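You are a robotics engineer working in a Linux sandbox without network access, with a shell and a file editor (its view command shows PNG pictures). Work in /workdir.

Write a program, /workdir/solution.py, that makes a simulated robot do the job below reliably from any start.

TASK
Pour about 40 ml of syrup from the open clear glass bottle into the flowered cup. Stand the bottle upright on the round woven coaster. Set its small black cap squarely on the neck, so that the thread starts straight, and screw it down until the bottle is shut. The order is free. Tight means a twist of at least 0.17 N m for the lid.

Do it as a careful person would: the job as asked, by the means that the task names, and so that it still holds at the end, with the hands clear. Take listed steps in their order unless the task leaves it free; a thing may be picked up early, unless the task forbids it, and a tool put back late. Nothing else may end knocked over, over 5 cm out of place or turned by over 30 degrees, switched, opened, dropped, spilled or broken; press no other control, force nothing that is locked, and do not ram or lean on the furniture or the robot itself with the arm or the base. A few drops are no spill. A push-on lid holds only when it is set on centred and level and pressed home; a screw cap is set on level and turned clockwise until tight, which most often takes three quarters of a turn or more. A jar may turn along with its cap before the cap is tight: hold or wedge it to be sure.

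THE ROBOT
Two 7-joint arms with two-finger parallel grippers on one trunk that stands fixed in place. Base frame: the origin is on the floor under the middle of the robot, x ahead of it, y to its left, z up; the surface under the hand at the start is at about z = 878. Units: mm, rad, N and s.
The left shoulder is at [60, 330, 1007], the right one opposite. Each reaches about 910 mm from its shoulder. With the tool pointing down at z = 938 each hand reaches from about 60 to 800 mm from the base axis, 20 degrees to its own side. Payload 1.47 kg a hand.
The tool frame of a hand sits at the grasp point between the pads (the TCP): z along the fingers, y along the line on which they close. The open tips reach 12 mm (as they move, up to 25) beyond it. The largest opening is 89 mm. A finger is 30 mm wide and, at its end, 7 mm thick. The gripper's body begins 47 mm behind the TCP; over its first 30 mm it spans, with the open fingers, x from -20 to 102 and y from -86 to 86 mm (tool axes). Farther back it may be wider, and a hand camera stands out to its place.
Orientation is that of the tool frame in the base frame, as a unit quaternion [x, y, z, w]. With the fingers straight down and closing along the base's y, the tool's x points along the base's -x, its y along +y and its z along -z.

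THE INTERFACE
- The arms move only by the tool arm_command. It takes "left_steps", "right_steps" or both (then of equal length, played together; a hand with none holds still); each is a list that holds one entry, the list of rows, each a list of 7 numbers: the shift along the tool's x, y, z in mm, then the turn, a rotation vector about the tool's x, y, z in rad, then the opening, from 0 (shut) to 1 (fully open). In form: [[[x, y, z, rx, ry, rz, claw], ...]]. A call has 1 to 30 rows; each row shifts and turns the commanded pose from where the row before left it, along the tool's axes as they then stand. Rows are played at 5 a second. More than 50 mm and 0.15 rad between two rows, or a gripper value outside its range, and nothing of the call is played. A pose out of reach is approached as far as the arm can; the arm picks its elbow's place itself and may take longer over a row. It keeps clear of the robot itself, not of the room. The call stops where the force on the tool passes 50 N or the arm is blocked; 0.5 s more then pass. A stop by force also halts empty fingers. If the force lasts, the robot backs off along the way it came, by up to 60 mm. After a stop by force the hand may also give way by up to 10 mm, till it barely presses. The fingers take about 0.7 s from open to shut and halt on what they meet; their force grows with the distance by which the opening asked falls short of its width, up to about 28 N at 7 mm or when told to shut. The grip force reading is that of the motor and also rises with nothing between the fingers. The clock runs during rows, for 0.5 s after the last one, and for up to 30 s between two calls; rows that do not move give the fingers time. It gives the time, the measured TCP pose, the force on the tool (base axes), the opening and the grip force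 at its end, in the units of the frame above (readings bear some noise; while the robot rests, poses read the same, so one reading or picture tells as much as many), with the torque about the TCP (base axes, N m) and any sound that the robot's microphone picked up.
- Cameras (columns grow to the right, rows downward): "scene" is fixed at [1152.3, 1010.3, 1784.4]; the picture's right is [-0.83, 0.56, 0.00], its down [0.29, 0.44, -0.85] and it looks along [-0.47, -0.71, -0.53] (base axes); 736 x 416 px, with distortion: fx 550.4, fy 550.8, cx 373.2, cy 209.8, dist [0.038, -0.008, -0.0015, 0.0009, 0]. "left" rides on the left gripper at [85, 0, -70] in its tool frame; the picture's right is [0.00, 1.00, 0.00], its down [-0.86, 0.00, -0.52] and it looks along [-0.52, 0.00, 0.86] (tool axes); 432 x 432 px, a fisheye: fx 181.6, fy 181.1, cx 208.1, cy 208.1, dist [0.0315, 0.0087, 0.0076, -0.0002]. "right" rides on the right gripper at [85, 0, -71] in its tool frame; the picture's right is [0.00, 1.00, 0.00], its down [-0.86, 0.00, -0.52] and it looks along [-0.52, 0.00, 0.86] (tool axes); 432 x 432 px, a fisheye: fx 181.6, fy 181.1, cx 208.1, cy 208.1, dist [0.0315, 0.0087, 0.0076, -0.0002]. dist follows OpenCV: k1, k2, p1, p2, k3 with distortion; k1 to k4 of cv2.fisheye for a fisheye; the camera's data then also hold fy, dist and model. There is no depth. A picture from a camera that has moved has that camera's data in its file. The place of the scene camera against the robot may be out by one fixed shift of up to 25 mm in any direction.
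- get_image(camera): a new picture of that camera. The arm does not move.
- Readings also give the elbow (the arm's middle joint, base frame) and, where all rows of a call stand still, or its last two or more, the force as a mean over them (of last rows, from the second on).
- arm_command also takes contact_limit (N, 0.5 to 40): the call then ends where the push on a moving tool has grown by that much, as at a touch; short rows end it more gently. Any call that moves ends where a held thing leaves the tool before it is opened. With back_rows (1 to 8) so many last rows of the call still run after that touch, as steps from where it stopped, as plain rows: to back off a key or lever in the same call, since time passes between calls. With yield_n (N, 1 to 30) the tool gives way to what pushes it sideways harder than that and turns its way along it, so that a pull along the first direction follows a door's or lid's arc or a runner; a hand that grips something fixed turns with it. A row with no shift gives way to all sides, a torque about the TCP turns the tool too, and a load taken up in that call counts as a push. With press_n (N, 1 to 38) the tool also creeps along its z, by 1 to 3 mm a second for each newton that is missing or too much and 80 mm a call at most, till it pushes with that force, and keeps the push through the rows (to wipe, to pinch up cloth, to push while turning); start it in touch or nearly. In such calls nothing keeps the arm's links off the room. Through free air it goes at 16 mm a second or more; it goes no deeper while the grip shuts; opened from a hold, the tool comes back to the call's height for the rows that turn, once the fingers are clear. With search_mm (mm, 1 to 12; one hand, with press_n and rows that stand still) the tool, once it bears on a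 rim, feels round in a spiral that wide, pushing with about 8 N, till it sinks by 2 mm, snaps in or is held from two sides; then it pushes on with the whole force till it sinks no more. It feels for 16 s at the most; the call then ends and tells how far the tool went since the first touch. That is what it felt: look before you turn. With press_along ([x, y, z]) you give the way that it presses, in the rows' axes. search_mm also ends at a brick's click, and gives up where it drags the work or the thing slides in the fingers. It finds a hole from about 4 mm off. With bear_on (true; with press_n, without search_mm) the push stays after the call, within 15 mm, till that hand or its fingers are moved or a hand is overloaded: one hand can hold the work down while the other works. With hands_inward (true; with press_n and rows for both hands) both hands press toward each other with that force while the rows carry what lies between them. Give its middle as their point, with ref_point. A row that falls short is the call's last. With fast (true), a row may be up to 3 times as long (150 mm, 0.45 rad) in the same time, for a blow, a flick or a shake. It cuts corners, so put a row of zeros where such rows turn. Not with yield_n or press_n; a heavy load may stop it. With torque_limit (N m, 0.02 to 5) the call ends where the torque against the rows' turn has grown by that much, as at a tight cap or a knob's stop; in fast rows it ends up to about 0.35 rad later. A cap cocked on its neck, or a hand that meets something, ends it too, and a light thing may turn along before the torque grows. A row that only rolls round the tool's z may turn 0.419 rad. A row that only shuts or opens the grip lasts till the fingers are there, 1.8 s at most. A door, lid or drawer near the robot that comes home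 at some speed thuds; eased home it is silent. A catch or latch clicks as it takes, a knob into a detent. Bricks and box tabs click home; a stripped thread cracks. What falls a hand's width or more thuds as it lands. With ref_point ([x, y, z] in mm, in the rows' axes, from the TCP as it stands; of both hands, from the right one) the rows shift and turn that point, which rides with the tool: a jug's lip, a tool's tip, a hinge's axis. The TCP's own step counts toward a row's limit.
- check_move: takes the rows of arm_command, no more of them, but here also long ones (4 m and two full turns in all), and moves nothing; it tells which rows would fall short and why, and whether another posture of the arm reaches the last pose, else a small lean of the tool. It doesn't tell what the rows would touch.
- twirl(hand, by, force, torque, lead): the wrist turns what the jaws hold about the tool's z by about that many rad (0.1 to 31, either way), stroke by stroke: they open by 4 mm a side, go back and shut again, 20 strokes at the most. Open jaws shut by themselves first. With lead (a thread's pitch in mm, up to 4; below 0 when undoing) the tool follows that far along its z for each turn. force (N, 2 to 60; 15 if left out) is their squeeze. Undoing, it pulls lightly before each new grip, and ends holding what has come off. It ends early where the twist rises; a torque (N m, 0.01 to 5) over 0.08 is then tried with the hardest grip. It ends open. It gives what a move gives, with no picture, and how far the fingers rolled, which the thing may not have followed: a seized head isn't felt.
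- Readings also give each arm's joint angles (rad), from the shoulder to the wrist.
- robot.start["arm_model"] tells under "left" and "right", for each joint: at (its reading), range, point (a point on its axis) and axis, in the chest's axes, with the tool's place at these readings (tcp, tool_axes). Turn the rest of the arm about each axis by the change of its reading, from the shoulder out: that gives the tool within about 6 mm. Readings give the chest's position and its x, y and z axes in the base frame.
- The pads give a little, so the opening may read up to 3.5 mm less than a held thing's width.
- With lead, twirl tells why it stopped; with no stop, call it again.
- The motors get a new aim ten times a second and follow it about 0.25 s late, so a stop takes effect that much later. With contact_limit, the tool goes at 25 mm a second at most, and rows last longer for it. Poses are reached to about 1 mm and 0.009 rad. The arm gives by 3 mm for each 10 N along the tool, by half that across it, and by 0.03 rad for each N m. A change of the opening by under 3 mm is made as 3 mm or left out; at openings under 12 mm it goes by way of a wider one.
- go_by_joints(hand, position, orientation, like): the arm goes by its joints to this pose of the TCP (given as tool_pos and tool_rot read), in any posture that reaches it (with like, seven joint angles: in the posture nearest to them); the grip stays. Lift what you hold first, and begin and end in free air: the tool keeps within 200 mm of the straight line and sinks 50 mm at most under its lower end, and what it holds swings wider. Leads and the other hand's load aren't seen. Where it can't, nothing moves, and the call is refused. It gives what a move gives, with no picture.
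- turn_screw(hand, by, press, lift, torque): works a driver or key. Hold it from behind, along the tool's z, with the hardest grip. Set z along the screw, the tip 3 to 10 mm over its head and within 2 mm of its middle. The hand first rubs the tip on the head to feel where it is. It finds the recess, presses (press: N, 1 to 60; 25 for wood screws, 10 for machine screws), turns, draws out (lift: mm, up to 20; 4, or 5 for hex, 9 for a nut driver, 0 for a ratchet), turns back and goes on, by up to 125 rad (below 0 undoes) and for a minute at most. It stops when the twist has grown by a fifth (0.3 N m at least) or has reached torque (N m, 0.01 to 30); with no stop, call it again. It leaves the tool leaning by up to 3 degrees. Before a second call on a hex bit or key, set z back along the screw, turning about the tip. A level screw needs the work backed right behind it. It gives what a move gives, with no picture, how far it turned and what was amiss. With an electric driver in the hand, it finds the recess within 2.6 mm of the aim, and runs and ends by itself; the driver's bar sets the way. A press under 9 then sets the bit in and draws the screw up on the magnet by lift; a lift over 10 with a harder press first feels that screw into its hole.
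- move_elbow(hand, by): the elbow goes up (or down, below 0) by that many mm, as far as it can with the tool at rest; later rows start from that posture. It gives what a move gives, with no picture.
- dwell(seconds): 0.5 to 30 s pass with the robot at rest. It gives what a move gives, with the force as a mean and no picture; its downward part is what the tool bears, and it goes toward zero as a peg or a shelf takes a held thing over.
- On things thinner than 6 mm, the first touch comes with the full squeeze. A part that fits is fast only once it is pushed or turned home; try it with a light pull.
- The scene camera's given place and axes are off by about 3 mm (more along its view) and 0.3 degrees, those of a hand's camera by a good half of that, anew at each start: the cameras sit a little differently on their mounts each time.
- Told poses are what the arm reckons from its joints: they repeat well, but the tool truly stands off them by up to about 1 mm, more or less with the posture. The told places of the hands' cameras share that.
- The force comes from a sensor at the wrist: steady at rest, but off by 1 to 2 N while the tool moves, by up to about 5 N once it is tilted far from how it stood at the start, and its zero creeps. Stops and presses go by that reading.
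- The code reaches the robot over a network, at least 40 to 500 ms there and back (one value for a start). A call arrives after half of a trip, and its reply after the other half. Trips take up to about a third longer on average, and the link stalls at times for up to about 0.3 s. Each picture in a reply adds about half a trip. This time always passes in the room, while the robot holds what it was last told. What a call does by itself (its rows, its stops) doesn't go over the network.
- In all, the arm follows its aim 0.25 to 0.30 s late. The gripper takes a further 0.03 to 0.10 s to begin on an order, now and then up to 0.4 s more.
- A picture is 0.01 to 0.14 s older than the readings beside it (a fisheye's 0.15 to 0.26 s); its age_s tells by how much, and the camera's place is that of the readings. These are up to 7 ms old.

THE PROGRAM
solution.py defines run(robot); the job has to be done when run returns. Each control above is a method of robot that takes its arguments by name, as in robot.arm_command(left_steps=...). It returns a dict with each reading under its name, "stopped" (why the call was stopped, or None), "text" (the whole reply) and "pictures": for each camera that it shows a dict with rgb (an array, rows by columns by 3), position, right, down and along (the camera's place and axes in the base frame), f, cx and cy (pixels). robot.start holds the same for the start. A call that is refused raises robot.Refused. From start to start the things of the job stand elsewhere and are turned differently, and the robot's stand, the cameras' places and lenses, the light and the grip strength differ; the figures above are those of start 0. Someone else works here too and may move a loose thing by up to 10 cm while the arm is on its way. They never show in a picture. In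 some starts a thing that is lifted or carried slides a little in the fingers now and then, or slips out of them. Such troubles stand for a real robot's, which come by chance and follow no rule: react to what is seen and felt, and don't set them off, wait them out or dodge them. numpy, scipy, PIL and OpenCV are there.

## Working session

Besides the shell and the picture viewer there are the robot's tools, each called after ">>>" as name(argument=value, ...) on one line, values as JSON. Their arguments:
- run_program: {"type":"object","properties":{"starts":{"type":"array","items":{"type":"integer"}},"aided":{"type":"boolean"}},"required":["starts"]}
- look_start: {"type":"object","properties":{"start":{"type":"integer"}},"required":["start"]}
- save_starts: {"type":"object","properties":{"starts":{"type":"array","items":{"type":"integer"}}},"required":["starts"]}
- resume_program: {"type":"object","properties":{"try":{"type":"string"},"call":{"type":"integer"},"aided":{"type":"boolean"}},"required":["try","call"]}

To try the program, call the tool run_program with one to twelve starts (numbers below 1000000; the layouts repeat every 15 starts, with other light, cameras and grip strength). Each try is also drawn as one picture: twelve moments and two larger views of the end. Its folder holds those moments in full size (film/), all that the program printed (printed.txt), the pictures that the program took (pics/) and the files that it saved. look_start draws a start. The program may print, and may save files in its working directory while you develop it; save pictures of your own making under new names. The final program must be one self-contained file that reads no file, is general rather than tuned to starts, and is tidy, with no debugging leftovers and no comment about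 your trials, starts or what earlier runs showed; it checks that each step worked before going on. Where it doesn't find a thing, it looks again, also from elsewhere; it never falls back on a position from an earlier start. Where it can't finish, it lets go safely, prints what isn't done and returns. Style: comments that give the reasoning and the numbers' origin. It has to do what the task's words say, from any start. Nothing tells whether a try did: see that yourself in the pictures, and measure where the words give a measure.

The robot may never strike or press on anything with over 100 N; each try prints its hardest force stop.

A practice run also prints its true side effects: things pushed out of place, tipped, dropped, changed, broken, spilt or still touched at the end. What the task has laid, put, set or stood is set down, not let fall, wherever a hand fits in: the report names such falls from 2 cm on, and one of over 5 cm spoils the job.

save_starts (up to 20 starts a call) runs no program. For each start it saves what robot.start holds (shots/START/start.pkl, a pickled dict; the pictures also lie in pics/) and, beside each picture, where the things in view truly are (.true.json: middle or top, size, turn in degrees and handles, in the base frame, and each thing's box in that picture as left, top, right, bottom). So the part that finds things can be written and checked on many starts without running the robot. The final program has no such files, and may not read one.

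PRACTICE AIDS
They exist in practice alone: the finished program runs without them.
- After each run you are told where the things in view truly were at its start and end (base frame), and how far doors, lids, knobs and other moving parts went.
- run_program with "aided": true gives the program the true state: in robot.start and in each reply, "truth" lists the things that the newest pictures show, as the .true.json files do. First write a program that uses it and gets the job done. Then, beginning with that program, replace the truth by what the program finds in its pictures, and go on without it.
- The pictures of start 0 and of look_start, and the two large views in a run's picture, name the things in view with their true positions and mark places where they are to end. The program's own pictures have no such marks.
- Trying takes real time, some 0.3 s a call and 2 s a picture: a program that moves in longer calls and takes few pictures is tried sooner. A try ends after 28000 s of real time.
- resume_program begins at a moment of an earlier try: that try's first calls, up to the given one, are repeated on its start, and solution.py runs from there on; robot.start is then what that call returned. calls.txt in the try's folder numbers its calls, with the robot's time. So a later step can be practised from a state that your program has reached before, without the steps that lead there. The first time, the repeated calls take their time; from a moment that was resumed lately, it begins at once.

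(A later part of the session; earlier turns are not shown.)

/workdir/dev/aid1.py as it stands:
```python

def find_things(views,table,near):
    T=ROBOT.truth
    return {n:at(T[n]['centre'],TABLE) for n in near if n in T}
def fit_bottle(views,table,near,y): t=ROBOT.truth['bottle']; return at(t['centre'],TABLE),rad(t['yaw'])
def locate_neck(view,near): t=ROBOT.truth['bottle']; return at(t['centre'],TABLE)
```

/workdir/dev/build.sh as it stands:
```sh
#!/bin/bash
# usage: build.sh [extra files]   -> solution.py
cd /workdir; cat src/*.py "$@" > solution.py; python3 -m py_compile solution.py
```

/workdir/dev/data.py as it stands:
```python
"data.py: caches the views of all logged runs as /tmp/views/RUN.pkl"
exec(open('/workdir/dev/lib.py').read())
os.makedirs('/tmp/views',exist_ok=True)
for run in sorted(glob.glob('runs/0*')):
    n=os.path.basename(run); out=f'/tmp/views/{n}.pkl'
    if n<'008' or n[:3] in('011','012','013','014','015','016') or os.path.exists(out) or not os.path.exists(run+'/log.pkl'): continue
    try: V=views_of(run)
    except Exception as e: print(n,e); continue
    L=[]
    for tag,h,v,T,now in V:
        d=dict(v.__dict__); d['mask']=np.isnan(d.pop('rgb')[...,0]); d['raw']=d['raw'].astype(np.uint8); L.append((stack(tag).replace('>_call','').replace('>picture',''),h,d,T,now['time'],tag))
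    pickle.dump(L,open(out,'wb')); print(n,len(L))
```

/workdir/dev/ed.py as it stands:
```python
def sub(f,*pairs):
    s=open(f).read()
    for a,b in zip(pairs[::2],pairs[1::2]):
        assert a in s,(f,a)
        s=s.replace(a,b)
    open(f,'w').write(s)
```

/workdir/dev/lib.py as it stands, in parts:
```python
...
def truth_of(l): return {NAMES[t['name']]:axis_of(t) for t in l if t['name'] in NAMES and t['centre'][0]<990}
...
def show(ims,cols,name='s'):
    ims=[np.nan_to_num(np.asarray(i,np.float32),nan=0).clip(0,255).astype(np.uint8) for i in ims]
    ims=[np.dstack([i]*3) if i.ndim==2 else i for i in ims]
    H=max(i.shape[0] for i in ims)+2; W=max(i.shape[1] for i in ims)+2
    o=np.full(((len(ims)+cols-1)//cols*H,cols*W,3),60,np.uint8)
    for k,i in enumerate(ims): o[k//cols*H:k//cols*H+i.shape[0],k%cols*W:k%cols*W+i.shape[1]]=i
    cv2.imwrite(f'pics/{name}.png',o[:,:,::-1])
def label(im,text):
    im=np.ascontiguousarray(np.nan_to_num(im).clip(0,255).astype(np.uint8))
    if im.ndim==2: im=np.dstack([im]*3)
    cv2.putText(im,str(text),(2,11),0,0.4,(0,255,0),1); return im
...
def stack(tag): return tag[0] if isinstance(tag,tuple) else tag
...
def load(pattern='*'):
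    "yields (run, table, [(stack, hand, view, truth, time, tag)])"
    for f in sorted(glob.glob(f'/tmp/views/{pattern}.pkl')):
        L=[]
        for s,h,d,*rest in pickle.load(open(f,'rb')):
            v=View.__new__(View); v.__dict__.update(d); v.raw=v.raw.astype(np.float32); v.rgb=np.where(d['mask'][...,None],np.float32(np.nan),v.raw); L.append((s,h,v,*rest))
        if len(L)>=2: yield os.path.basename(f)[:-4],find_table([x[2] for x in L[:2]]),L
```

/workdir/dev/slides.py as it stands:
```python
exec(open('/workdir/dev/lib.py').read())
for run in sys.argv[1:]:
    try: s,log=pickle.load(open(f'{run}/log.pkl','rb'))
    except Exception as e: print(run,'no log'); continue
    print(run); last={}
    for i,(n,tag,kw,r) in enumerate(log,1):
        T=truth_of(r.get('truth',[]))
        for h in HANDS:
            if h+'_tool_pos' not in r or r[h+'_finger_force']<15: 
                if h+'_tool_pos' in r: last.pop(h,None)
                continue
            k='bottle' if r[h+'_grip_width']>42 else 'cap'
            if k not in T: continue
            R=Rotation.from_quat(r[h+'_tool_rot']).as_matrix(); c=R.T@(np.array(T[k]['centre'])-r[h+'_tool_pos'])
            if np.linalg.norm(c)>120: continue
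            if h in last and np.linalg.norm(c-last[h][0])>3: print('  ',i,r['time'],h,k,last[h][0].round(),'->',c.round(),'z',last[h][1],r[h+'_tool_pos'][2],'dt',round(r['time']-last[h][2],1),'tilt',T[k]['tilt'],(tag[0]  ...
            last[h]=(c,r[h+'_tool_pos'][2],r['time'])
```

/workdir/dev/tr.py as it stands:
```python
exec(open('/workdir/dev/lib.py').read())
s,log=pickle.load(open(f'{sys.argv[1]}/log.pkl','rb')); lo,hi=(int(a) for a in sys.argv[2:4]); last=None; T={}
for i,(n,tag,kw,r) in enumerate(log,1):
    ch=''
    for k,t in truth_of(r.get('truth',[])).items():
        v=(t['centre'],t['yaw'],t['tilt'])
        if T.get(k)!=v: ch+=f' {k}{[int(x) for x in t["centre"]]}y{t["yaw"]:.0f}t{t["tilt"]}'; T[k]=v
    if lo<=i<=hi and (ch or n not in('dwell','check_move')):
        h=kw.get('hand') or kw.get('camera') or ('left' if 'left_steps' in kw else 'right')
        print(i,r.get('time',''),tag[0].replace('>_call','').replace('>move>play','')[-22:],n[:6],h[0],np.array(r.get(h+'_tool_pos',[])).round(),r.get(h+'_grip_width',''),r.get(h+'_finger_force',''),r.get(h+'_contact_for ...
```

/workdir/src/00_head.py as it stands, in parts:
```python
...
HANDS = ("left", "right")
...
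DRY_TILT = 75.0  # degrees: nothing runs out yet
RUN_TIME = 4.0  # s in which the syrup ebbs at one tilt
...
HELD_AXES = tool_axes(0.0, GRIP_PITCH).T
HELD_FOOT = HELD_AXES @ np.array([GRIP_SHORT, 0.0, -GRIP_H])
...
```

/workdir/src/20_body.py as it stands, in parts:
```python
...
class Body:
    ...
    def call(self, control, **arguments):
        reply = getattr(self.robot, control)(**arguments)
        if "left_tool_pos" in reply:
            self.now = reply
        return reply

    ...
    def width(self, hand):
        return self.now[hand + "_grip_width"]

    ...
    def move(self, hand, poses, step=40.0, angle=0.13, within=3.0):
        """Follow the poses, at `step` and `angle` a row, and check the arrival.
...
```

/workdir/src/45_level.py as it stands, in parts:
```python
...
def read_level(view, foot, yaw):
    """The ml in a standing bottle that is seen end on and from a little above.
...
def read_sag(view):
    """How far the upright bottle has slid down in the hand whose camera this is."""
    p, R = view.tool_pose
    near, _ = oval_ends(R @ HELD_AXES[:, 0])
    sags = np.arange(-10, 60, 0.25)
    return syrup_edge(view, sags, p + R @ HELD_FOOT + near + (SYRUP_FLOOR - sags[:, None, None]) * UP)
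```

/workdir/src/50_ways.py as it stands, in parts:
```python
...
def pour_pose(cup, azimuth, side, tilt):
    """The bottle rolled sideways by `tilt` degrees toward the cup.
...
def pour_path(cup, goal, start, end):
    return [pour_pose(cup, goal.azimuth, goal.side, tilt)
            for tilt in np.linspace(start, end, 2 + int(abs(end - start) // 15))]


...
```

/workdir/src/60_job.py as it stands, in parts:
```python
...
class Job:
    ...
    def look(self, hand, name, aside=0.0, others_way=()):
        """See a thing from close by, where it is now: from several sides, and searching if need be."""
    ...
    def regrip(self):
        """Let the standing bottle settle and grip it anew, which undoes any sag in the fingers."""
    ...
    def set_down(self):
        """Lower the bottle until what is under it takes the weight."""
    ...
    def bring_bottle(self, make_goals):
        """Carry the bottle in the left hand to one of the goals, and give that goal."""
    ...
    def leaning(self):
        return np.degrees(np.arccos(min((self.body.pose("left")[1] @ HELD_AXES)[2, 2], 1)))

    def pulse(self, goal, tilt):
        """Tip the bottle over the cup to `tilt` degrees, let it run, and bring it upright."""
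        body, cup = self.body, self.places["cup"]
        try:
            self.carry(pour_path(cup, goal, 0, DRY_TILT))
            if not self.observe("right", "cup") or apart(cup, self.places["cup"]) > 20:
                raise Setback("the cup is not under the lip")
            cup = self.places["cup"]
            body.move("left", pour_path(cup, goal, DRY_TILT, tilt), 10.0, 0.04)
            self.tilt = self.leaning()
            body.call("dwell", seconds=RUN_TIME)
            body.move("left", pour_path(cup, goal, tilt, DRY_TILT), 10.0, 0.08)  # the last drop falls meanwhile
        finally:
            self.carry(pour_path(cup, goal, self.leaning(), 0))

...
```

View /workdir/pics/s.png

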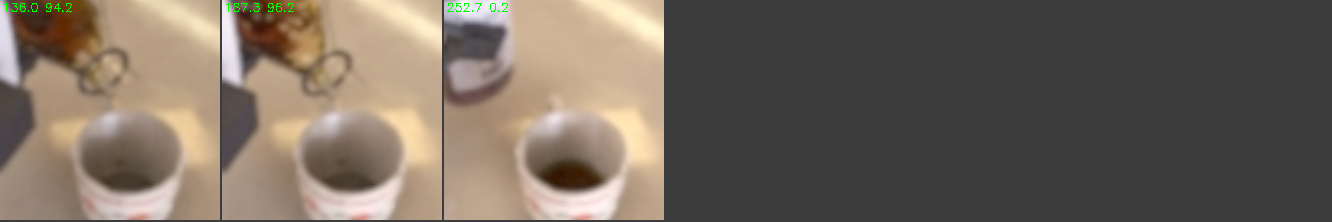

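```bash
cd /workdir && cat > /tmp/t.py <<'E'
exec(open('/workdir/dev/lib.py').read())
for run in ('018_start16','018_start19','014_start1','015_start1','016_start1','019_start16'):
    s,log=pickle.load(open(f'runs/{run}/log.pkl','rb')); print(run); last=None
    for n,tag,kw,r in log:
        if 'left_tool_pos' not in r: continue
        R=Rotation.from_quat(r['left_tool_rot']).as_matrix(); A=R@HELD_AXES; t=np.degrees(np.arccos(A[2,2]))
        T=truth_of(r.get('truth',[])).get('bottle')
        if t>90 and r['left_finger_force']>15 and (run<'019' or n!='dwell'):
            print('  ',r['time'],n[:5],len(kw.get('left_steps',[[]])[0]),round(t,2),'roll',round(np.degrees(np.arcsin(A[2,0])),2),r['left_grip_width'],T and (T['tilt'],T['foot_top_z'],np.diff(T['foot_top_z']),(A.T@(np.array(T['centre'])-r['left_tool_pos'])).round(1)))
E
python3 /tmp/t.py
```

```text
018_start16
   94.2 arm_c 11 94.75 roll -0.02 52.5 (95, [967.0, 1035.0], array([68.]), array([ 7.6, -0.1, 16. ]))
   98.9 dwell 0 94.64 roll 0.01 52.5 (95, [967.0, 1035.0], array([68.]), array([ 7.7, -0.1, 15.8]))
   129.6 arm_c 11 96.53 roll -0.18 52.5 (96, [964.0, 1038.0], array([74.]), array([ 6. , -0.1, 16.4]))
   134.3 dwell 0 96.38 roll -0.25 52.5 (96, [964.0, 1037.0], array([73.]), array([ 6.2,  0.4, 17. ]))
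   165.9 arm_c 11 97.21 roll -0.13 52.5 (97, [962.0, 1039.0], array([77.]), array([ 6.7, -0.7, 16.4]))
   170.6 dwell 0 97.21 roll -0.13 52.5 (97, [962.0, 1039.0], array([77.]), array([ 6.7, -0.5, 16.4]))
018_start19
   150.5 arm_c 11 97.66 roll 0.04 52.5 (98, [961.0, 1038.0], array([77.]), array([ 5.7,  0.2, 16.4]))
   155.1 dwell 0 97.52 roll 0.15 52.5 (98, [961.0, 1038.0], array([77.]), array([ 5.8,  0.1, 16.4]))
   186.1 arm_c 13 98.72 roll -0.07 52.5 (98, [963.0, 1042.0], array([79.]), array([ 6.2, -0.3, 17.1]))
   190.8 dwell 0 98.72 roll -0.07 52.5 (98, [963.0, 1042.0], array([79.]), array([ 6.2, -0.3, 16.8]))
   221.3 arm_c 13 99.54 roll 0.37 52.5 (100, [960.0, 1044.0], array([84.]), array([ 6.4, -0.4, 16.7]))
   225.9 dwell 0 99.51 roll 0.21 52.5 (100, [960.0, 1044.0], array([84.]), array([ 6.5, -0.4, 17. ]))
014_start1
   99.4 arm_c 9 93.15 roll -0.04 52.0 (93, [966.0, 1036.0], array([70.]), array([ 5.6,  0.9, 15.8]))
   103.9 dwell 0 93.15 roll -0.04 52.0 (93, [966.0, 1036.0], array([70.]), array([ 5.5,  0.5, 15.9]))
   131.5 arm_c 11 94.09 roll -0.14 52.0 (94, [964.0, 1038.0], array([74.]), array([ 6. ,  0.6, 15.2]))
   136.0 dwell 0 94.05 roll -0.25 52.0 (94, [965.0, 1038.0], array([73.]), array([ 6. ,  0.4, 15.2]))
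   165.1 arm_c 11 94.86 roll -0.04 51.7 (95, [963.0, 1041.0], array([78.]), array([ 6.2,  1. , 15.3]))
   169.6 dwell 0 94.93 roll -0.19 51.7 (95, [963.0, 1040.0], array([77.]), array([ 6.5,  0.7, 15.3]))
   198.8 arm_c 11 96.57 roll 0.3 45.2 (89, [971.0, 1041.0], array([70.]), array([ 10.5,  -0.7, -40.9]))
   203.3 dwell 0 96.64 roll 0.15 45.2 (89, [971.0, 1041.0], array([70.]), array([ 10.5,  -0.5, -40.9]))
015_start1
   102.3 arm_c 11 94.86 roll -0.04 52.0 (95, [964.0, 1040.0], array([76.]), array([ 5.9,  0.5, 15.6]))
   106.8 dwell 0 94.78 roll -0.08 52.0 (95, [964.0, 1039.0], array([75.]), array([ 6.4,  0.1, 15.5]))
   135.4 arm_c 11 96.81 roll -0.2 51.7 (97, [960.0, 1045.0], array([85.]), array([2.2, 1.1, 4.4]))
   139.9 dwell 0 96.67 roll -0.27 51.7 (97, [960.0, 1045.0], array([85.]), array([2.3, 1.1, 4.3]))
   170.6 arm_c 13 99.14 roll -0.19 51.7 (99, [956.0, 1051.0], array([95.]), array([ 5.5,  0.4, 14.2]))
   175.1 dwell 0 99.14 roll -0.19 51.7 (99, [956.0, 1051.0], array([95.]), array([ 5.5,  0.4, 14.2]))
   204.5 arm_c 13 102.07 roll 0.09 51.7 (102, [956.0, 1059.0], array([103.]), array([ 7. ,  0.6, 11.3]))
   209.0 dwell 0 102.07 roll 0.09 51.7 (102, [957.0, 1059.0], array([102.]), array([ 6.8,  0.2, 10.7]))
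   249.7 arm_c 16 106.0 roll -0.02 51.7 (106, [958.0, 1070.0], array([112.]), array([ 7.2,  0.8, 14.7]))
   254.2 dwell 0 105.93 roll -0.06 51.7 (106, [958.0, 1070.0], array([112.]), array([ 7. ,  0.5, 13.8]))
   300.8 arm_c 19 110.69 roll -0.01 51.7 (111, [958.0, 1083.0], array([125.]), array([ 4.2,  0.8, 16.5]))
   305.3 dwell 0 110.56 roll 0.09 51.7 (111, [957.0, 1083.0], array([126.]), array([ 4.2,  0.1, 16.7]))
   338.8 arm_c 22 116.78 roll 0.1 51.7 (117, [959.0, 1100.0], array([141.]), array([ 6.5, -0.4, 13.2]))
   343.3 dwell 0 116.78 roll 0.1 51.7 (117, [959.0, 1100.0], array([141.]), array([ 6.5, -0.4, 13.3]))
016_start1
   103.8 arm_c 11 97.48 roll 0.11 51.7 (97, [958.0, 1044.0], array([86.]), array([ 5.5,  0.4, 15.2]))
   108.4 dwell 0 97.48 roll 0.11 51.7 (97, [958.0, 1044.0], array([86.]), array([ 5.5,  0.4, 15.2]))
019_start16
   96.1 arm_c 4 94.38 roll 0.0 52.5 (94, [967.0, 1035.0], array([68.]), array([ 7.8,  0.2, 15.8]))
   124.2 arm_c 2 96.64 roll 0.17 52.5 (97, [963.0, 1038.0], array([75.]), array([ 7.1,  0.4, 16.3]))
   149.3 arm_c 2 97.94 roll -0.48 52.5 (98, [961.0, 1039.0], array([78.]), array([ 6.9, -0.3, 15.6]))
```

```bash
cd /workdir && python3 - <<'E'
exec(open('dev/ed.py').read())
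sub('src/60_job.py','''    def pulse(self, goal, tilt):
        """Tip the bottle over the cup to `tilt` degrees, let it run, and bring it upright."""''','''    def pulse(self, goal, tilt, rows):
        """Tip the bottle over the cup to `tilt` degrees for so many rows, and bring it upright."""''',
'''            body.move("left", pour_path(cup, goal, DRY_TILT, tilt), 10.0, 0.04)
            self.tilt = self.leaning()
            body.call("dwell", seconds=RUN_TIME)
            body.move("left", pour_path(cup, goal, tilt, DRY_TILT), 10.0, 0.08)  # the last drop falls meanwhile
''','''            # In and out go in one call, so that the network has no say in how long it runs.
            tilts = [*np.arange(tilt, DRY_TILT, -2.5)[::-1], *[tilt] * rows, *np.arange(tilt - 5, DRY_TILT, -5), DRY_TILT]
            body.move("left", [pour_pose(cup, goal.azimuth, goal.side, t) for t in tilts], 30.0, 0.1)
''')
E
cat > dev/x2.py <<'E'

def pour(self):
    self.look("right", "cup")
    goal = self.bring_bottle(self.pouring_goals)
    self.set_down()
    self.look("right", "cup", others_way=goal.then)
    rng=np.random.default_rng(); last=None
    for k in range(9):
        self.regrip()
        left = read_level(self.views[-1], self.places["bottle"], self.yaw)
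        if last: print('DIP',*np.round(last,2),round(last[0]-left,1),goal.side,self.body.width('left'))
        if left<35 or k==8: return
        excess=rng.choice([1.5,3,4.5]); rows=int(rng.choice([0,2,4] if excess>2 else [2,4,8]))
        tilt=103.3-left/11.5+excess; last=(left,tilt,excess,rows)
        self.pulse(goal,tilt,rows)
        self.set_down()
Job.pour=pour
E
dev/build.sh dev/logger.py dev/aid1.py dev/x2.py
```

```text
(no output)
```

>>> run_program(starts=[15,17,18,20], aided=true)

```text
start 15: the program ran to its end; ended at 497 s after 302 calls; force stops 0; side effects: none; picture: runs/020_start15/film.png
truly, at the start (base frame, mm): syrup bottle middle [902.0, 121.0, 971.0], turned -55.0 degrees; floral cup middle [458.0, 348.0, 914.0], turned 83.0 degrees; woven coaster middle [361.0, -11.0, 883.0], turned 139.0 degrees; lid middle [530.0, 0.0, 891.0], turned -90.0 degrees
truly, at the end (base frame, mm): syrup bottle middle [361.0, -9.0, 977.0], turned 129.0 degrees; floral cup middle [458.0, 348.0, 914.0], turned 83.0 degrees; woven coaster middle [361.0, -11.0, 883.0], turned 139.0 degrees; lid middle [361.0, -9.0, 1061.0], turned -9.0 degrees
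truly, parts that move: salt mill top turns from 0 (shut) to 360 (open) degrees: 0 at the start, 0 to 0 on the way, 0 at the end; turntable turns from 0 (shut) to 360 (open) degrees: 0 at the start, 0 to 0 on the way, 0 at the end
DIP 109.63 98.27 4.5 0.0 3.8 -1 51.5
DIP 105.85 98.6 4.5 0.0 4.6 -1 51.5
DIP 101.24 97.5 3.0 0.0 0.6 -1 51.5
DIP 100.6 99.05 4.5 0.0 4.6 -1 51.5
DIP 95.99 99.45 4.5 4.0 17.0 -1 51.5
DIP 78.95 99.43 3.0 2.0 4.8 -1 51.5
DIP 74.19 99.85 3.0 0.0 1.2 -1 51.5
The bottle slid 25 mm in the fingers.
DIP 72.99 98.45 1.5 8.0 9.6 -1 51.5
Setback: the left hand did not arrive (out of reach).
  268 453.6 cap>screw_cap twirl the twist at the wrist rose to the torque asked for {'fingers rolled': 4.416, 'strokes': 4} 
calls 302 time 497.2

start 17: the program ran to its end; ended at 515 s after 280 calls; force stops 0; side effects: none; picture: runs/020_start17/film.png
truly, at the start (base frame, mm): syrup bottle middle [856.0, -224.0, 971.0], turned -128.0 degrees; floral cup middle [665.0, 177.0, 914.0], turned 126.0 degrees; woven coaster middle [467.0, -85.0, 883.0], turned 22.0 degrees
truly, at the end (base frame, mm): syrup bottle middle [467.0, -85.0, 977.0], turned -83.0 degrees; floral cup middle [665.0, 177.0, 914.0], turned 126.0 degrees; woven coaster middle [467.0, -85.0, 883.0], turned 22.0 degrees; lid middle [467.0, -85.0, 1061.0], turned 1.0 degrees
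truly, parts that move: salt mill top turns from 0 (shut) to 360 (open) degrees: 0 at the start, 0 to 0 on the way, 0 at the end; turntable turns from 0 (shut) to 360 (open) degrees: 0 at the start, 0 to 0 on the way, 0 at the end
DIP 94.55 96.58 1.5 4.0 6.8 1 52.4
DIP 87.75 97.17 1.5 8.0 14.2 1 52.4
DIP 73.53 101.41 4.5 0.0 3.5 1 52.4
DIP 70.06 98.71 1.5 8.0 14.5 1 52.4
DIP 55.59 102.97 4.5 2.0 8.0 1 52.4
DIP 47.58 100.66 1.5 4.0 3.2 1 52.4
DIP 44.34 103.94 4.5 2.0 5.1 1 52.0
DIP 39.21 102.89 3.0 0.0 -0.6 1 52.0
  250 472.3 cap>screw_cap twirl the twist at the wrist rose to the torque asked for {'fingers rolled': 4.451, 'strokes': 4} 
calls 280 time 514.5

start 18: the program ran to its end; ended at 547 s after 295 calls; force stops 0; side effects: syrup bottle tipped; picture: runs/020_start18/film.png
truly, at the start (base frame, mm): syrup bottle middle [790.0, -97.0, 971.0], turned 46.0 degrees; floral cup middle [398.0, 112.0, 914.0], turned -109.0 degrees; woven coaster middle [665.0, -8.0, 883.0], turned -152.0 degrees; lid middle [580.0, -150.0, 891.0], turned -90.0 degrees
truly, at the end (base frame, mm): syrup bottle middle [450.0, 33.0, 906.0], turned 92.0 degrees; floral cup middle [400.0, 112.0, 914.0], turned -112.0 degrees; woven coaster middle [665.0, -8.0, 883.0], turned -152.0 degrees
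truly, parts that move: salt mill top turns from 0 (shut) to 360 (open) degrees: 0 at the start, 0 to 0 on the way, 0 at the end; turntable turns from 0 (shut) to 360 (open) degrees: 0 at the start, 0 to 0 on the way, 0 at the end
DIP 119.05 95.95 3.0 2.0 7.4 -1 52.5
DIP 111.61 96.59 3.0 0.0 1.8 -1 52.5
DIP 109.78 98.25 4.5 4.0 19.3 -1 52.5
DIP 90.49 98.43 3.0 2.0 6.3 -1 51.9
DIP 84.24 97.47 1.5 8.0 11.3 -1 51.9
The bottle slid 36 mm in the fingers.
  179 324.7 pour>pulse>carry>move>play arm_command stopped in row 7 (left hand): the held thing left the tool; the commanded pose is now the measured one {} 
Setback: the left hand did not arrive (out of reach).
Setback: no clear way for the arm.
Setback: no clear way for the arm.
Setback: no clear way for the arm.
Setback: no clear way for the arm.
Setback: no clear way for the arm.
Traceback (most recent call last):
  File "solution.py", line 1365, in run
    try: _run(robot)
         ~~~~^^^^^^^
  File "solution.py", line 1336, in run
    job.attempt(step)
    ~~~~~~~~~~~^^^^^^
  File "solution.py", line 1329, in attempt
    raise GiveUp("too many setbacks")
<run_path>.GiveUp: too many setbacks
calls 295 time 547.4

start 20: the program ran to its end; ended at 528 s after 289 calls; force stops 0; side effects: none; picture: runs/020_start20/film.png
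truly, at the start (base frame, mm): syrup bottle middle [886.0, -114.0, 971.0], turned 138.0 degrees; floral cup middle [749.0, 176.0, 914.0], turned -148.0 degrees; woven coaster middle [355.0, 168.0, 883.0], turned 62.0 degrees; lid middle [530.0, -100.0, 891.0], turned -90.0 degrees
truly, at the end (base frame, mm): syrup bottle middle [355.0, 170.0, 977.0], turned 75.0 degrees; floral cup middle [749.0, 176.0, 914.0], turned -148.0 degrees; woven coaster middle [355.0, 168.0, 883.0], turned 62.0 degrees; lid middle [356.0, 170.0, 1061.0], turned 17.0 degrees
truly, parts that move: salt mill top turns from 0 (shut) to 360 (open) degrees: 0 at the start, 0 to 0 on the way, 0 at the end; turntable turns from 0 (shut) to 360 (open) degrees: 0 at the start, 0 to 0 on the way, 0 at the end
DIP 102.73 98.87 4.5 0.0 6.0 1 52.4
DIP 96.78 99.38 4.5 4.0 25.1 1 52.4
DIP 71.69 98.57 1.5 2.0 3.4 1 52.4
DIP 68.28 100.36 3.0 0.0 1.6 1 52.4
DIP 66.64 100.51 3.0 0.0 2.2 1 52.4
DIP 64.44 99.2 1.5 8.0 13.0 1 52.4
DIP 51.4 101.83 3.0 0.0 1.1 1 52.4
DIP 50.34 103.42 4.5 4.0 13.7 1 52.4
  259 486.5 cap>screw_cap twirl the twist at the wrist rose to the torque asked for {'fingers rolled': 4.171, 'strokes': 4} 
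calls 289 time 527.5
```

```bash
cd /workdir && python3 dev/tr.py runs/020_start18 160 190 | cut -c1-200; python3 dev/slides.py runs/018* runs/020*; python3 dev/tr.py runs/020_start15 205 240 | cut -c1-200
```

```text
160 300.3 pour>regrip>grip>play arm_co l [537.  61. 955.] 88.4 0.0 [0.4, -0.8, -0.1]   bottle[534, 55, 971]y67t0
161 301.6 pour>regrip>close_in arm_co l [564. 107. 996.] 88.4 0.0 [0.2, -0.8, -0.3]  
163  ose_in>observe>picture get_im l []     
164 304.6 >regrip>shut_on_bottle arm_co l [537.  59. 954.] 88.4 0.0 [0.4, -0.6, -0.1]  
165 306.6 ut_on_bottle>grip>play arm_co l [537.  59. 955.] 51.9 27.8 [0.8, -0.9, 0.1]   bottle[534, 54, 972]y67t0
166 308.5 pulse>carry>lift>carry arm_co l [ 537.   60. 1000.] 51.6 27.3 [0.4, -0.8, -2.6]   bottle[533, 54, 980]y70t1
168  lse>carry>lift>picture get_im l []     
169 311.9 ft>set_down>lower>play arm_co l [537.  60. 992.] 51.6 28.0 [0.3, -0.7, -0.3] STOP  bottle[533, 54, 972]y70t0
170 313.2 >lift>regrip>grip>play arm_co l [537.  60. 992.] 88.7 0.0 [0.4, -0.7, 0.0]   bottle[534, 54, 971]y70t0
171 314.6 y>lift>regrip>close_in arm_co l [564. 105. 995.] 88.7 0.0 [0.4, -0.6, -0.3]  
173  ose_in>observe>picture get_im l []     
174 317.6 >regrip>shut_on_bottle arm_co l [536.  59. 955.] 88.7 0.0 [0.4, -0.6, 0.1]  
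175 319.5 ut_on_bottle>grip>play arm_co l [536.  59. 955.] 51.6 27.8 [0.5, -0.5, -0.1]   bottle[533, 54, 971]y70t0
176 320.9 pulse>carry>lift>carry arm_co l [ 536.   59. 1000.] 51.6 27.8 [0.4, -0.6, -2.6]   bottle[533, 54, 1016]y70t0
178  lse>carry>lift>picture get_im l []     
179 324.7 pour>pulse>carry arm_co l [ 535.   62. 1019.] 37.7 26.0 [0.2, -0.9, -0.9] STOP  bottle[540, 37, 973]y65t16
180 326.9 pour>pulse>carry arm_co l [ 542.   60. 1021.] 37.7 27.6 [4.3, -0.3, 31.4]   bottle[539, 38, 973]y64t17
181 328.2 over>release>grip>play arm_co l [ 537.   61. 1000.] 88.7 0.1 [0.4, -0.6, -0.2]   bottle[515, 45, 968]y65t32
182 330.0 recover>release>shift arm_co l [ 580.  135. 1050.] 88.7 0.1 [0.4, -0.8, -0.1]   bottle[450, 34, 906]y92t90 cup[407, 130, 914]y-112t0
183 330.9 recover>grip>play arm_co r [ 299.  -10. 1094.] 88.7 0.0 [0.8, 1.9, -0.1]   bottle[450, 33, 906]y92t90
185 333.9 e_vantage>go_to_one_of arm_co r [ 342.   47. 1152.] 88.7 0.0 [0.9, 1.0, 0.1]  
187  r>look>observe>picture get_im r []     
189 338.7 ttle>park>go_to_one_of arm_co r [ 383. -400. 1252.] 88.7 0.0 [0.2, 0.7, 0.0]  
190 339.6 ttle>park>go_to_one_of arm_co r [ 380. -400. 1250.] 88.7 0.1 [0.6, 0.6, -0.3]  
runs/018_start16
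runs/018_start19
runs/020_start15
   60 95.2 left bottle [-16.  -1.  -4.] -> [10. -0. 15.] z 955.0 999.6 dt 1.2 tilt 0 lse>carry>lift>carry>move>play
   67 110.0 left bottle [10. -1. 14.] -> [13. -1. 16.] z 1039.7 999.8 dt 4.4 tilt 1 pour>pulse>carry>move>play
   105 174.8 left bottle [-17.  -0.  -3.] -> [13.  0. 17.] z 954.9 1000.1 dt 1.8 tilt 0 lse>carry>lift>carry>move>play
   111 185.3 left bottle [12. -1. 18.] -> [15. -1. 18.] z 1039.9 1039.7 dt 3.7 tilt 74 pour>pulse>move>play
   112 189.7 left bottle [15. -1. 18.] -> [19. -0. 19.] z 1039.7 999.9 dt 4.4 tilt 2 pour>pulse>carry>move>play
   157 269.3 left bottle [-19.  -1.  -3.] -> [-12.  -1.  -0.] z 1040.3 1000.1 dt 4.6 tilt 1 pour>pulse>carry>move>play
   165 281.8 left bottle [-18.  -1.  -3.] -> [16. -0. 20.] z 954.9 998.8 dt 1.8 tilt 0 lse>carry>lift>carry>move>play
   182 308.5 left bottle [-17.  -1.  -4.] -> [-11.  -0.  -1.] z 1040.4 1000.2 dt 4.4 tilt 1 pour>pulse>carry>move>play
runs/020_start17
runs/020_start18
   113 202.8 left bottle [-18.   0.  -3.] -> [-13.   1.  -2.] z 1040.5 999.7 dt 4.5 tilt 0 pour>pulse>carry>move>play
   166 308.5 left bottle [-18.  -0.  -4.] -> [14. -0. 16.] z 954.7 1000.2 dt 1.9 tilt 1 lse>carry>lift>carry>move>play
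runs/020_start20
205 341.0 ttle>park>go_to_one_of arm_co r [ 378. -399. 1252.] 88.8 0.2 [-0.3, -0.1, -0.3]  
206 343.4 >begin>swing>rise>play arm_co l [ 584.  277. 1074.] 88.8 0.1 [-0.3, 0.3, -0.1]  
207 345.5 _to_one_of>begin>swing go_by_ l [ 535.  285. 1220.] 88.8 0.0 [-0.2, 0.2, -0.2]  
209 346.8 e_vantage>go_to_one_of arm_co l [ 535.  284. 1139.] 88.8 0.1 [0.0, 0.3, 0.2]  
211  e>look>observe>picture get_im l []     
213 350.2 e_vantage>go_to_one_of arm_co l [ 526.  278. 1139.] 88.8 0.1 [-0.4, -0.1, -0.1]  
215  e>look>observe>picture get_im l []     
217 353.3 ttle>park>go_to_one_of arm_co l [ 380.  399. 1251.] 88.8 0.1 [0.2, -0.1, 0.0]  
218 358.4 ake_bottle>begin>swing go_by_ l [ 433.  116. 1220.] 88.8 0.1 [-0.4, 0.1, -0.2]  
220 360.2 _bottle>grasp>close_in arm_co l [ 434.  117. 1054.] 88.8 0.1 [-0.1, 0.0, -0.4]  
222  ose_in>observe>picture get_im l []     
223 363.0 _bottle>grasp>close_in arm_co l [527. 195. 995.] 88.8 0.0 [-0.1, 0.1, 0.0]  
225  ose_in>observe>picture get_im l []     
226 365.6 e>grasp>shut_on_bottle arm_co l [567. 228. 955.] 88.8 0.0 [0.0, -0.1, -0.4]  
227 367.6 ut_on_bottle>grip>play arm_co l [566. 227. 955.] 52.4 21.9 [0.0, -0.3, -0.2]  
229 368.9 ottle>carry>lift>carry arm_co l [ 566.  227. 1001.] 52.4 21.9 [-0.1, -0.1, -2.4]   bottle[570, 232, 1017]y-140t0
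231  tle>carry>lift>picture get_im l []     
232 374.6 cap>bring_bottle>carry arm_co l [ 440.  -91. 1020.] 52.4 21.5 [-0.3, 0.3, -2.2]   bottle[445, -94, 1036]y142t0
233 375.4 cap>set_down>carry arm_co l [ 441.  -91. 1000.] 52.4 21.2 [-0.1, 0.0, -2.2]   bottle[446, -94, 1017]y142t0
234 380.1 ap>set_down>lower>play arm_co l [440. -91. 955.] 52.4 21.6 [-0.4, 0.3, 0.0] STOP  bottle[445, -94, 971]y142t0
235 381.2 cap>regrip>grip>play arm_co l [440. -91. 955.] 88.8 0.0 [-0.2, 0.2, -0.1]  
236 382.6 cap>regrip>close_in arm_co l [398. -58. 995.] 88.8 0.0 [-0.5, 0.1, 0.1]  
238  ose_in>observe>picture get_im l []     
239 385.1 >regrip>shut_on_bottle arm_co l [440. -90. 955.] 88.8 0.0 [-0.4, 0.2, -0.5]  
240 386.9 ut_on_bottle>grip>play arm_co l [440. -90. 955.] 52.4 22.1 [-0.3, -0.3, 0.0]   bottle[445, -93, 972]y143t0
```

View /workdir/runs/020_start18/film.png

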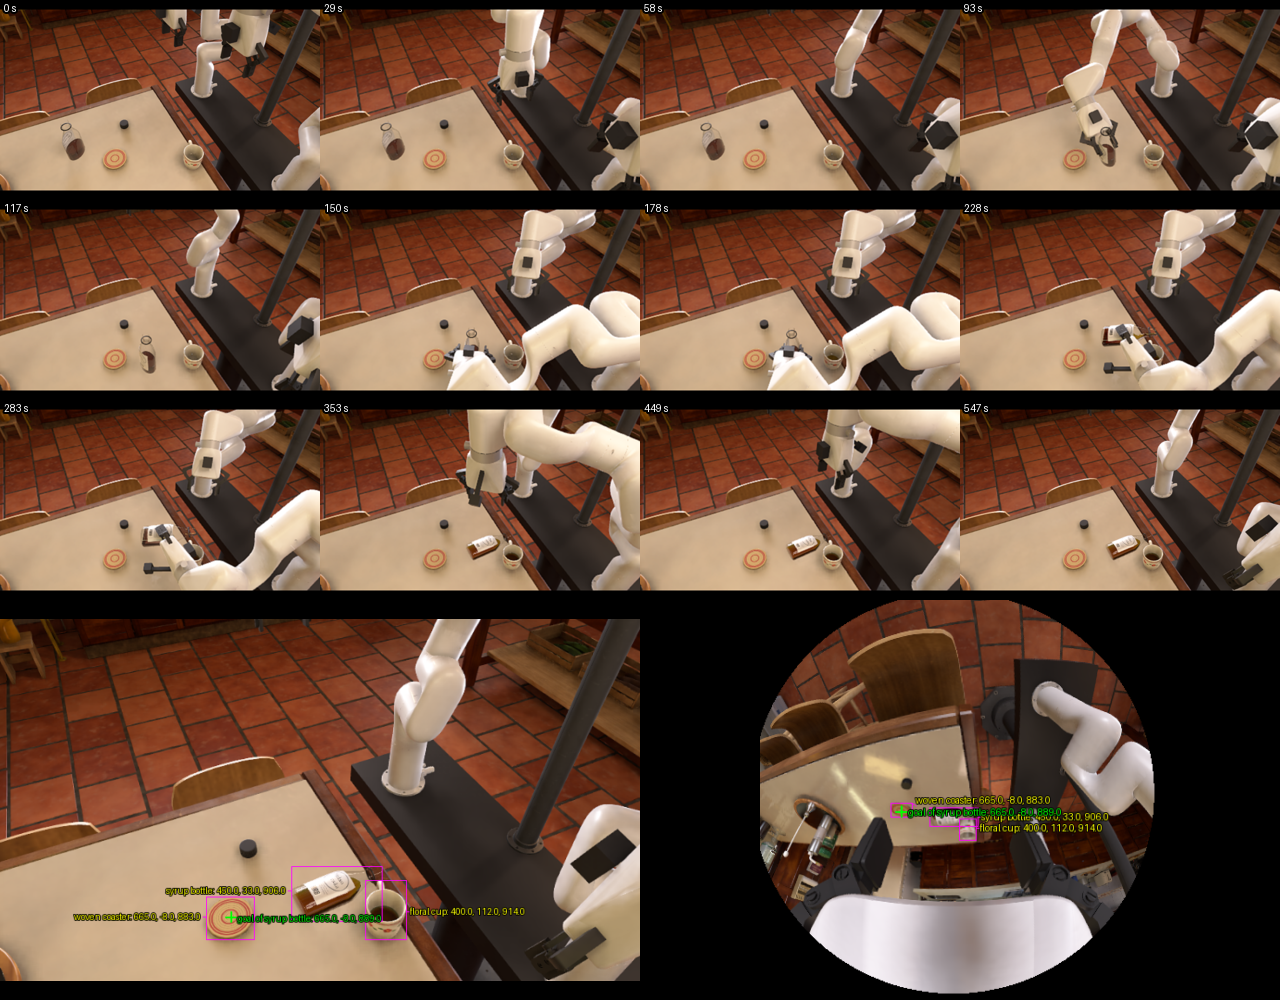

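```bash
cd /workdir && python3 dev/data.py; cat > /tmp/t.py <<'E'
exec(open('/workdir/dev/lib.py').read())
for run in sorted(glob.glob('runs/0*')):
    if run<'runs/009' or not os.path.exists(run+'/log.pkl'): continue
    s,log=pickle.load(open(f'{run}/log.pkl','rb')); claw={}
    for i,(n,tag,kw,r) in enumerate(log,1):
        for h in HANDS:
            if n=='arm_command' and h+'_steps' in kw: claw[h]=kw[h+'_steps'][0][-1][6]
            if n=='twirl': claw['right']=1
            if claw.get(h)==0 and h+'_finger_force' in r and r[h+'_finger_force']<19: print(run,i,r['time'],h,r[h+'_finger_force'],r[h+'_grip_width'],stack(tag)[-40:])
ims=[]
for run,table,L in load('020*'):
    for s,h,v,T,t,tag in L:
        if s.endswith('lift'):
            p,R=v.tool_pose; true=(p+R@HELD_FOOT)[2]-(T['bottle']['centre'][2]-91.5); g=read_sag(v)
            if true>8 or abs(true-g)>3 or len(ims)%5==0: ims.append(label(cv2.resize(255*(v.raw[:300,60:360]/255)**.7,(256,256)),f'{run[-2:]} {t} {true:.0f} read {g:.0f}'))
show(ims,5)
E
python3 /tmp/t.py
```

```text
019_start16 53
020_start15 52
020_start17 50
020_start18 49
020_start20 50
runs/015_start1 71 228.8 left 13.2 51.1 go>carry>lift>carry>move>play
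```

View /workdir/pics/s.png

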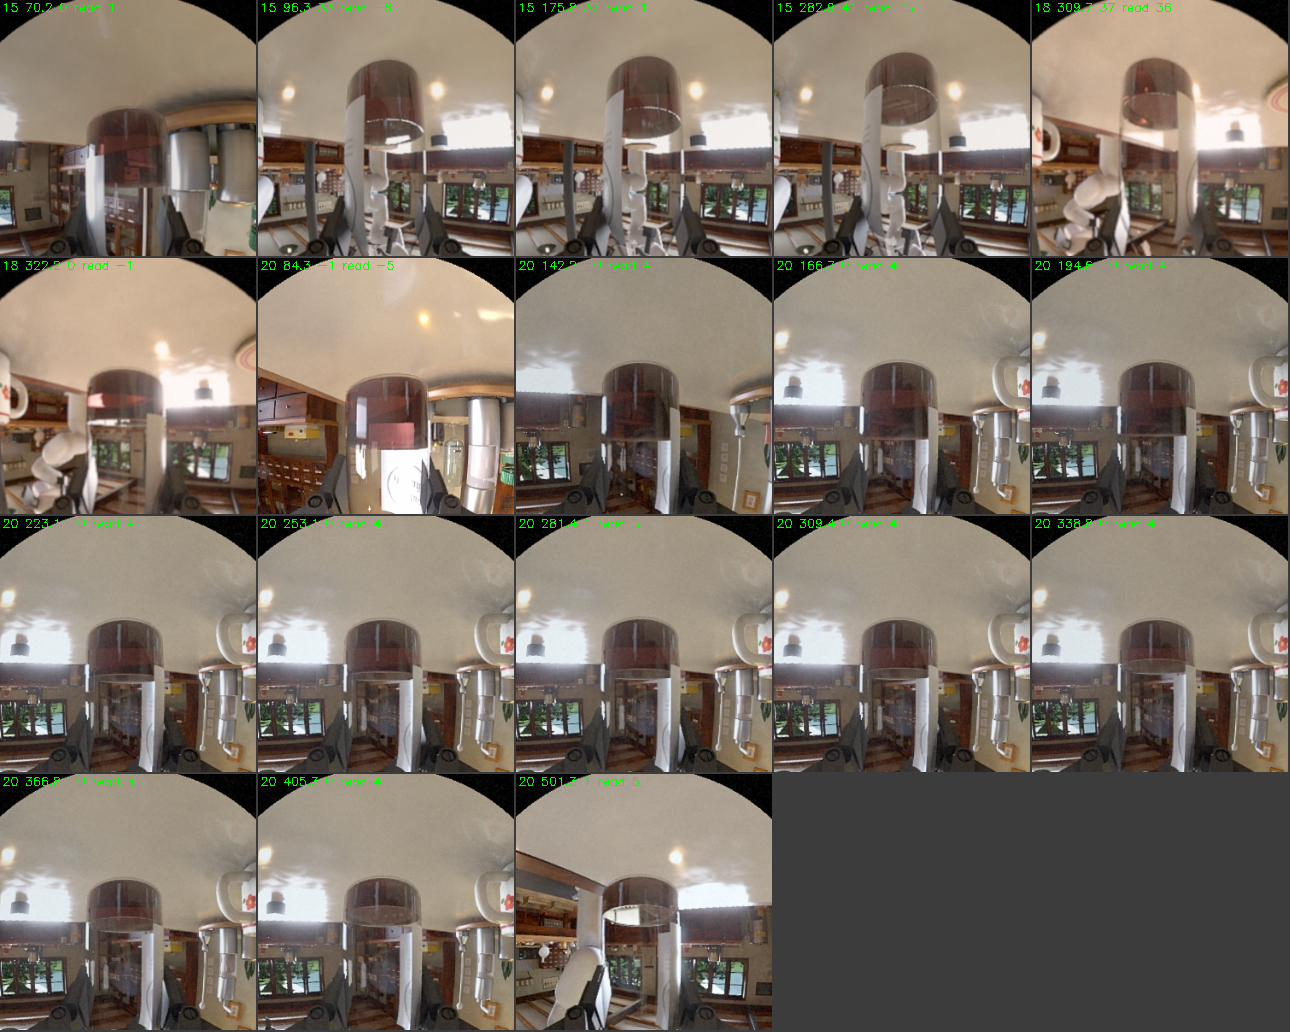

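```bash
cd /workdir && cat > dev/flow.py <<'E'
import numpy as np,glob
from scipy.optimize import least_squares
D=[]
for f in sorted(glob.glob('/workdir/runs/020*/printed.txt')):
    for l in open(f):
        if l.startswith('DIP'): a=list(map(float,l.split()[1:])); D.append((a[0],a[1],int(a[3]),a[4],int(f.split('start')[1][:2]),a[6]))
D=np.array(D)
def sim(V,tilts,p):
    k,a,b,c,n=p; t=np.interp(np.arange(0,len(tilts)*.2+.6,.02),np.arange(len(tilts))*.2,tilts); x=y=t[0]; V0=V
    for u in t:
        x+=(u-x)*.02/.09; y+=(x-y)*.02/.09
        e=y-(a-(V-80)/b+c*((V-80)/40)**2); V-=.02*k*max(e,0)**n
    return V0-V
def tl(tilt,rows): return [*np.arange(tilt,75,-2.5)[::-1],*[tilt]*rows,*np.arange(tilt-5,75,-5),75]
if __name__=='__main__':
    f=lambda p: np.array([(sim(d[0],tl(d[1],int(d[2])),p)-d[3])/(1+.12*d[3]) for d in D])
    r=least_squares(f,[5,95.5,11.5,0,1]); print(r.x,np.std(r.fun))
    for d in D: print(d,round(sim(d[0],tl(d[1],int(d[2])),r.x),1))
    k,a,b,c,n=r.x; line=lambda V:a-(V-80)/b+c*((V-80)/40)**2
    print([(V,round(line(V),1)) for V in (30,40,55,70,85,100,115,130)])
    for ex in (3,4,5):
      for V in (110,70):
        print(ex,V,[round(sim(V,tl(line(V)+ex,n_),r.x),1) for n_ in range(0,13)],'err',[round(sim(V,tl(line(V)+ex+.5,n_),r.x)/sim(V,tl(line(V)+ex,n_),r.x),2) for n_ in (0,3,10)])
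E
python3 dev/flow.py
```

```text
[ 5.46243039 95.82827059 10.2817584   1.29293445  0.74807098] 0.9033847043975048
[109.63  98.27   0.     3.8   15.    51.5 ] 4.5
[105.85  98.6    0.     4.6   15.    51.5 ] 4.8
[101.24  97.5    0.     0.6   15.    51.5 ] 2.3
[100.6   99.05   0.     4.6   15.    51.5 ] 5.0
[95.99 99.45  4.   17.   15.   51.5 ] 17.1
[78.95 99.43  2.    4.8  15.   51.5 ] 7.2
[74.19 99.85  0.    1.2  15.   51.5 ] 2.3
[72.99 98.45  8.    9.6  15.   51.5 ] 10.2
[94.55 96.58  4.    6.8  17.   52.4 ] 6.9
[87.75 97.17  8.   14.2  17.   52.4 ] 11.7
[ 73.53 101.41   0.     3.5   17.    52.4 ] 4.9
[70.06 98.71  8.   14.5  17.   52.4 ] 9.8
[ 55.59 102.97   2.     8.    17.    52.4 ] 8.8
[ 47.58 100.66   4.     3.2   17.    52.4 ] 2.6
[ 44.34 103.94   2.     5.1   17.    52.  ] 7.0
[ 39.21 102.89   0.    -0.6   17.    52.  ] 0.3
[119.05  95.95   2.     7.4   18.    52.5 ] 5.7
[111.61  96.59   0.     1.8   18.    52.5 ] 1.8
[109.78  98.25   4.    19.3   18.    52.5 ] 16.5
[90.49 98.43  2.    6.3  18.   51.9 ] 7.5
[84.24 97.47  8.   11.3  18.   51.9 ] 11.5
[102.73  98.87   0.     6.    20.    52.4 ] 4.9
[96.78 99.38  4.   25.1  20.   52.4 ] 17.1
[71.69 98.57  2.    3.4  20.   52.4 ] 3.5
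[ 68.28 100.36   0.     1.6   20.    52.4 ] 2.1
[ 66.64 100.51   0.     2.2   20.    52.4 ] 2.0
[64.44 99.2   8.   13.   20.   52.4 ] 8.7
[ 51.4  101.83   0.     1.1   20.    52.4 ] 1.1
[ 50.34 103.42   4.    13.7   20.    52.4 ] 12.1
[(30, np.float64(102.7)), (40, np.float64(101.0)), (55, np.float64(98.8)), (70, np.float64(96.9)), (85, np.float64(95.4)), (100, np.float64(94.2)), (115, np.float64(93.4)), (130, np.float64(93.0))]
3 110 [np.float64(1.8), np.float64(4.1), np.float64(6.4), np.float64(8.6), np.float64(10.7), np.float64(12.7), np.float64(14.6), np.float64(16.4), np.float64(18.2), np.float64(19.8), np.float64(21.4), np.float64(22.8), np.float64(24.2)] err [np.float64(1.42), np.float64(1.18), np.float64(1.14)]
3 70 [np.float64(1.7), np.float64(3.9), np.float64(5.9), np.float64(7.8), np.float64(9.6), np.float64(11.1), np.float64(12.6), np.float64(13.9), np.float64(15.1), np.float64(16.2), np.float64(17.2), np.float64(18.0), np.float64(18.8)] err [np.float64(1.42), np.float64(1.18), np.float64(1.15)]
4 110 [np.float64(3.4), np.float64(6.3), np.float64(9.0), np.float64(11.7), np.float64(14.3), np.float64(16.7), np.float64(19.0), np.float64(21.3), np.float64(23.4), np.float64(25.4), np.float64(27.3), np.float64(29.1), np.float64(30.7)] err [np.float64(1.27), np.float64(1.14), np.float64(1.11)]
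4 70 [np.float64(3.2), np.float64(5.9), np.float64(8.3), np.float64(10.6), np.float64(12.7), np.float64(14.7), np.float64(16.5), np.float64(18.1), np.float64(19.6), np.float64(20.9), np.float64(22.1), np.float64(23.2), np.float64(24.1)] err [np.float64(1.27), np.float64(1.14), np.float64(1.11)]
5 110 [np.float64(5.3), np.float64(8.7), np.float64(11.9), np.float64(15.0), np.float64(18.0), np.float64(20.8), np.float64(23.5), np.float64(26.1), np.float64(28.5), np.float64(30.8), np.float64(33.0), np.float64(35.0), np.float64(36.9)] err [np.float64(1.2), np.float64(1.11), np.float64(1.09)]
5 70 [np.float64(5.0), np.float64(8.1), np.float64(10.9), np.float64(13.5), np.float64(16.0), np.float64(18.3), np.float64(20.3), np.float64(22.2), np.float64(23.9), np.float64(25.5), np.float64(26.9), np.float64(28.2), np.float64(29.3)] err [np.float64(1.2), np.float64(1.11), np.float64(1.09)]/workdir/dev/flow.py:12: RuntimeWarning: divide by zero encountered in scalar power
  e=y-(a-(V-80)/b+c*((V-80)/40)**2); V-=.02*k*max(e,0)**n
```

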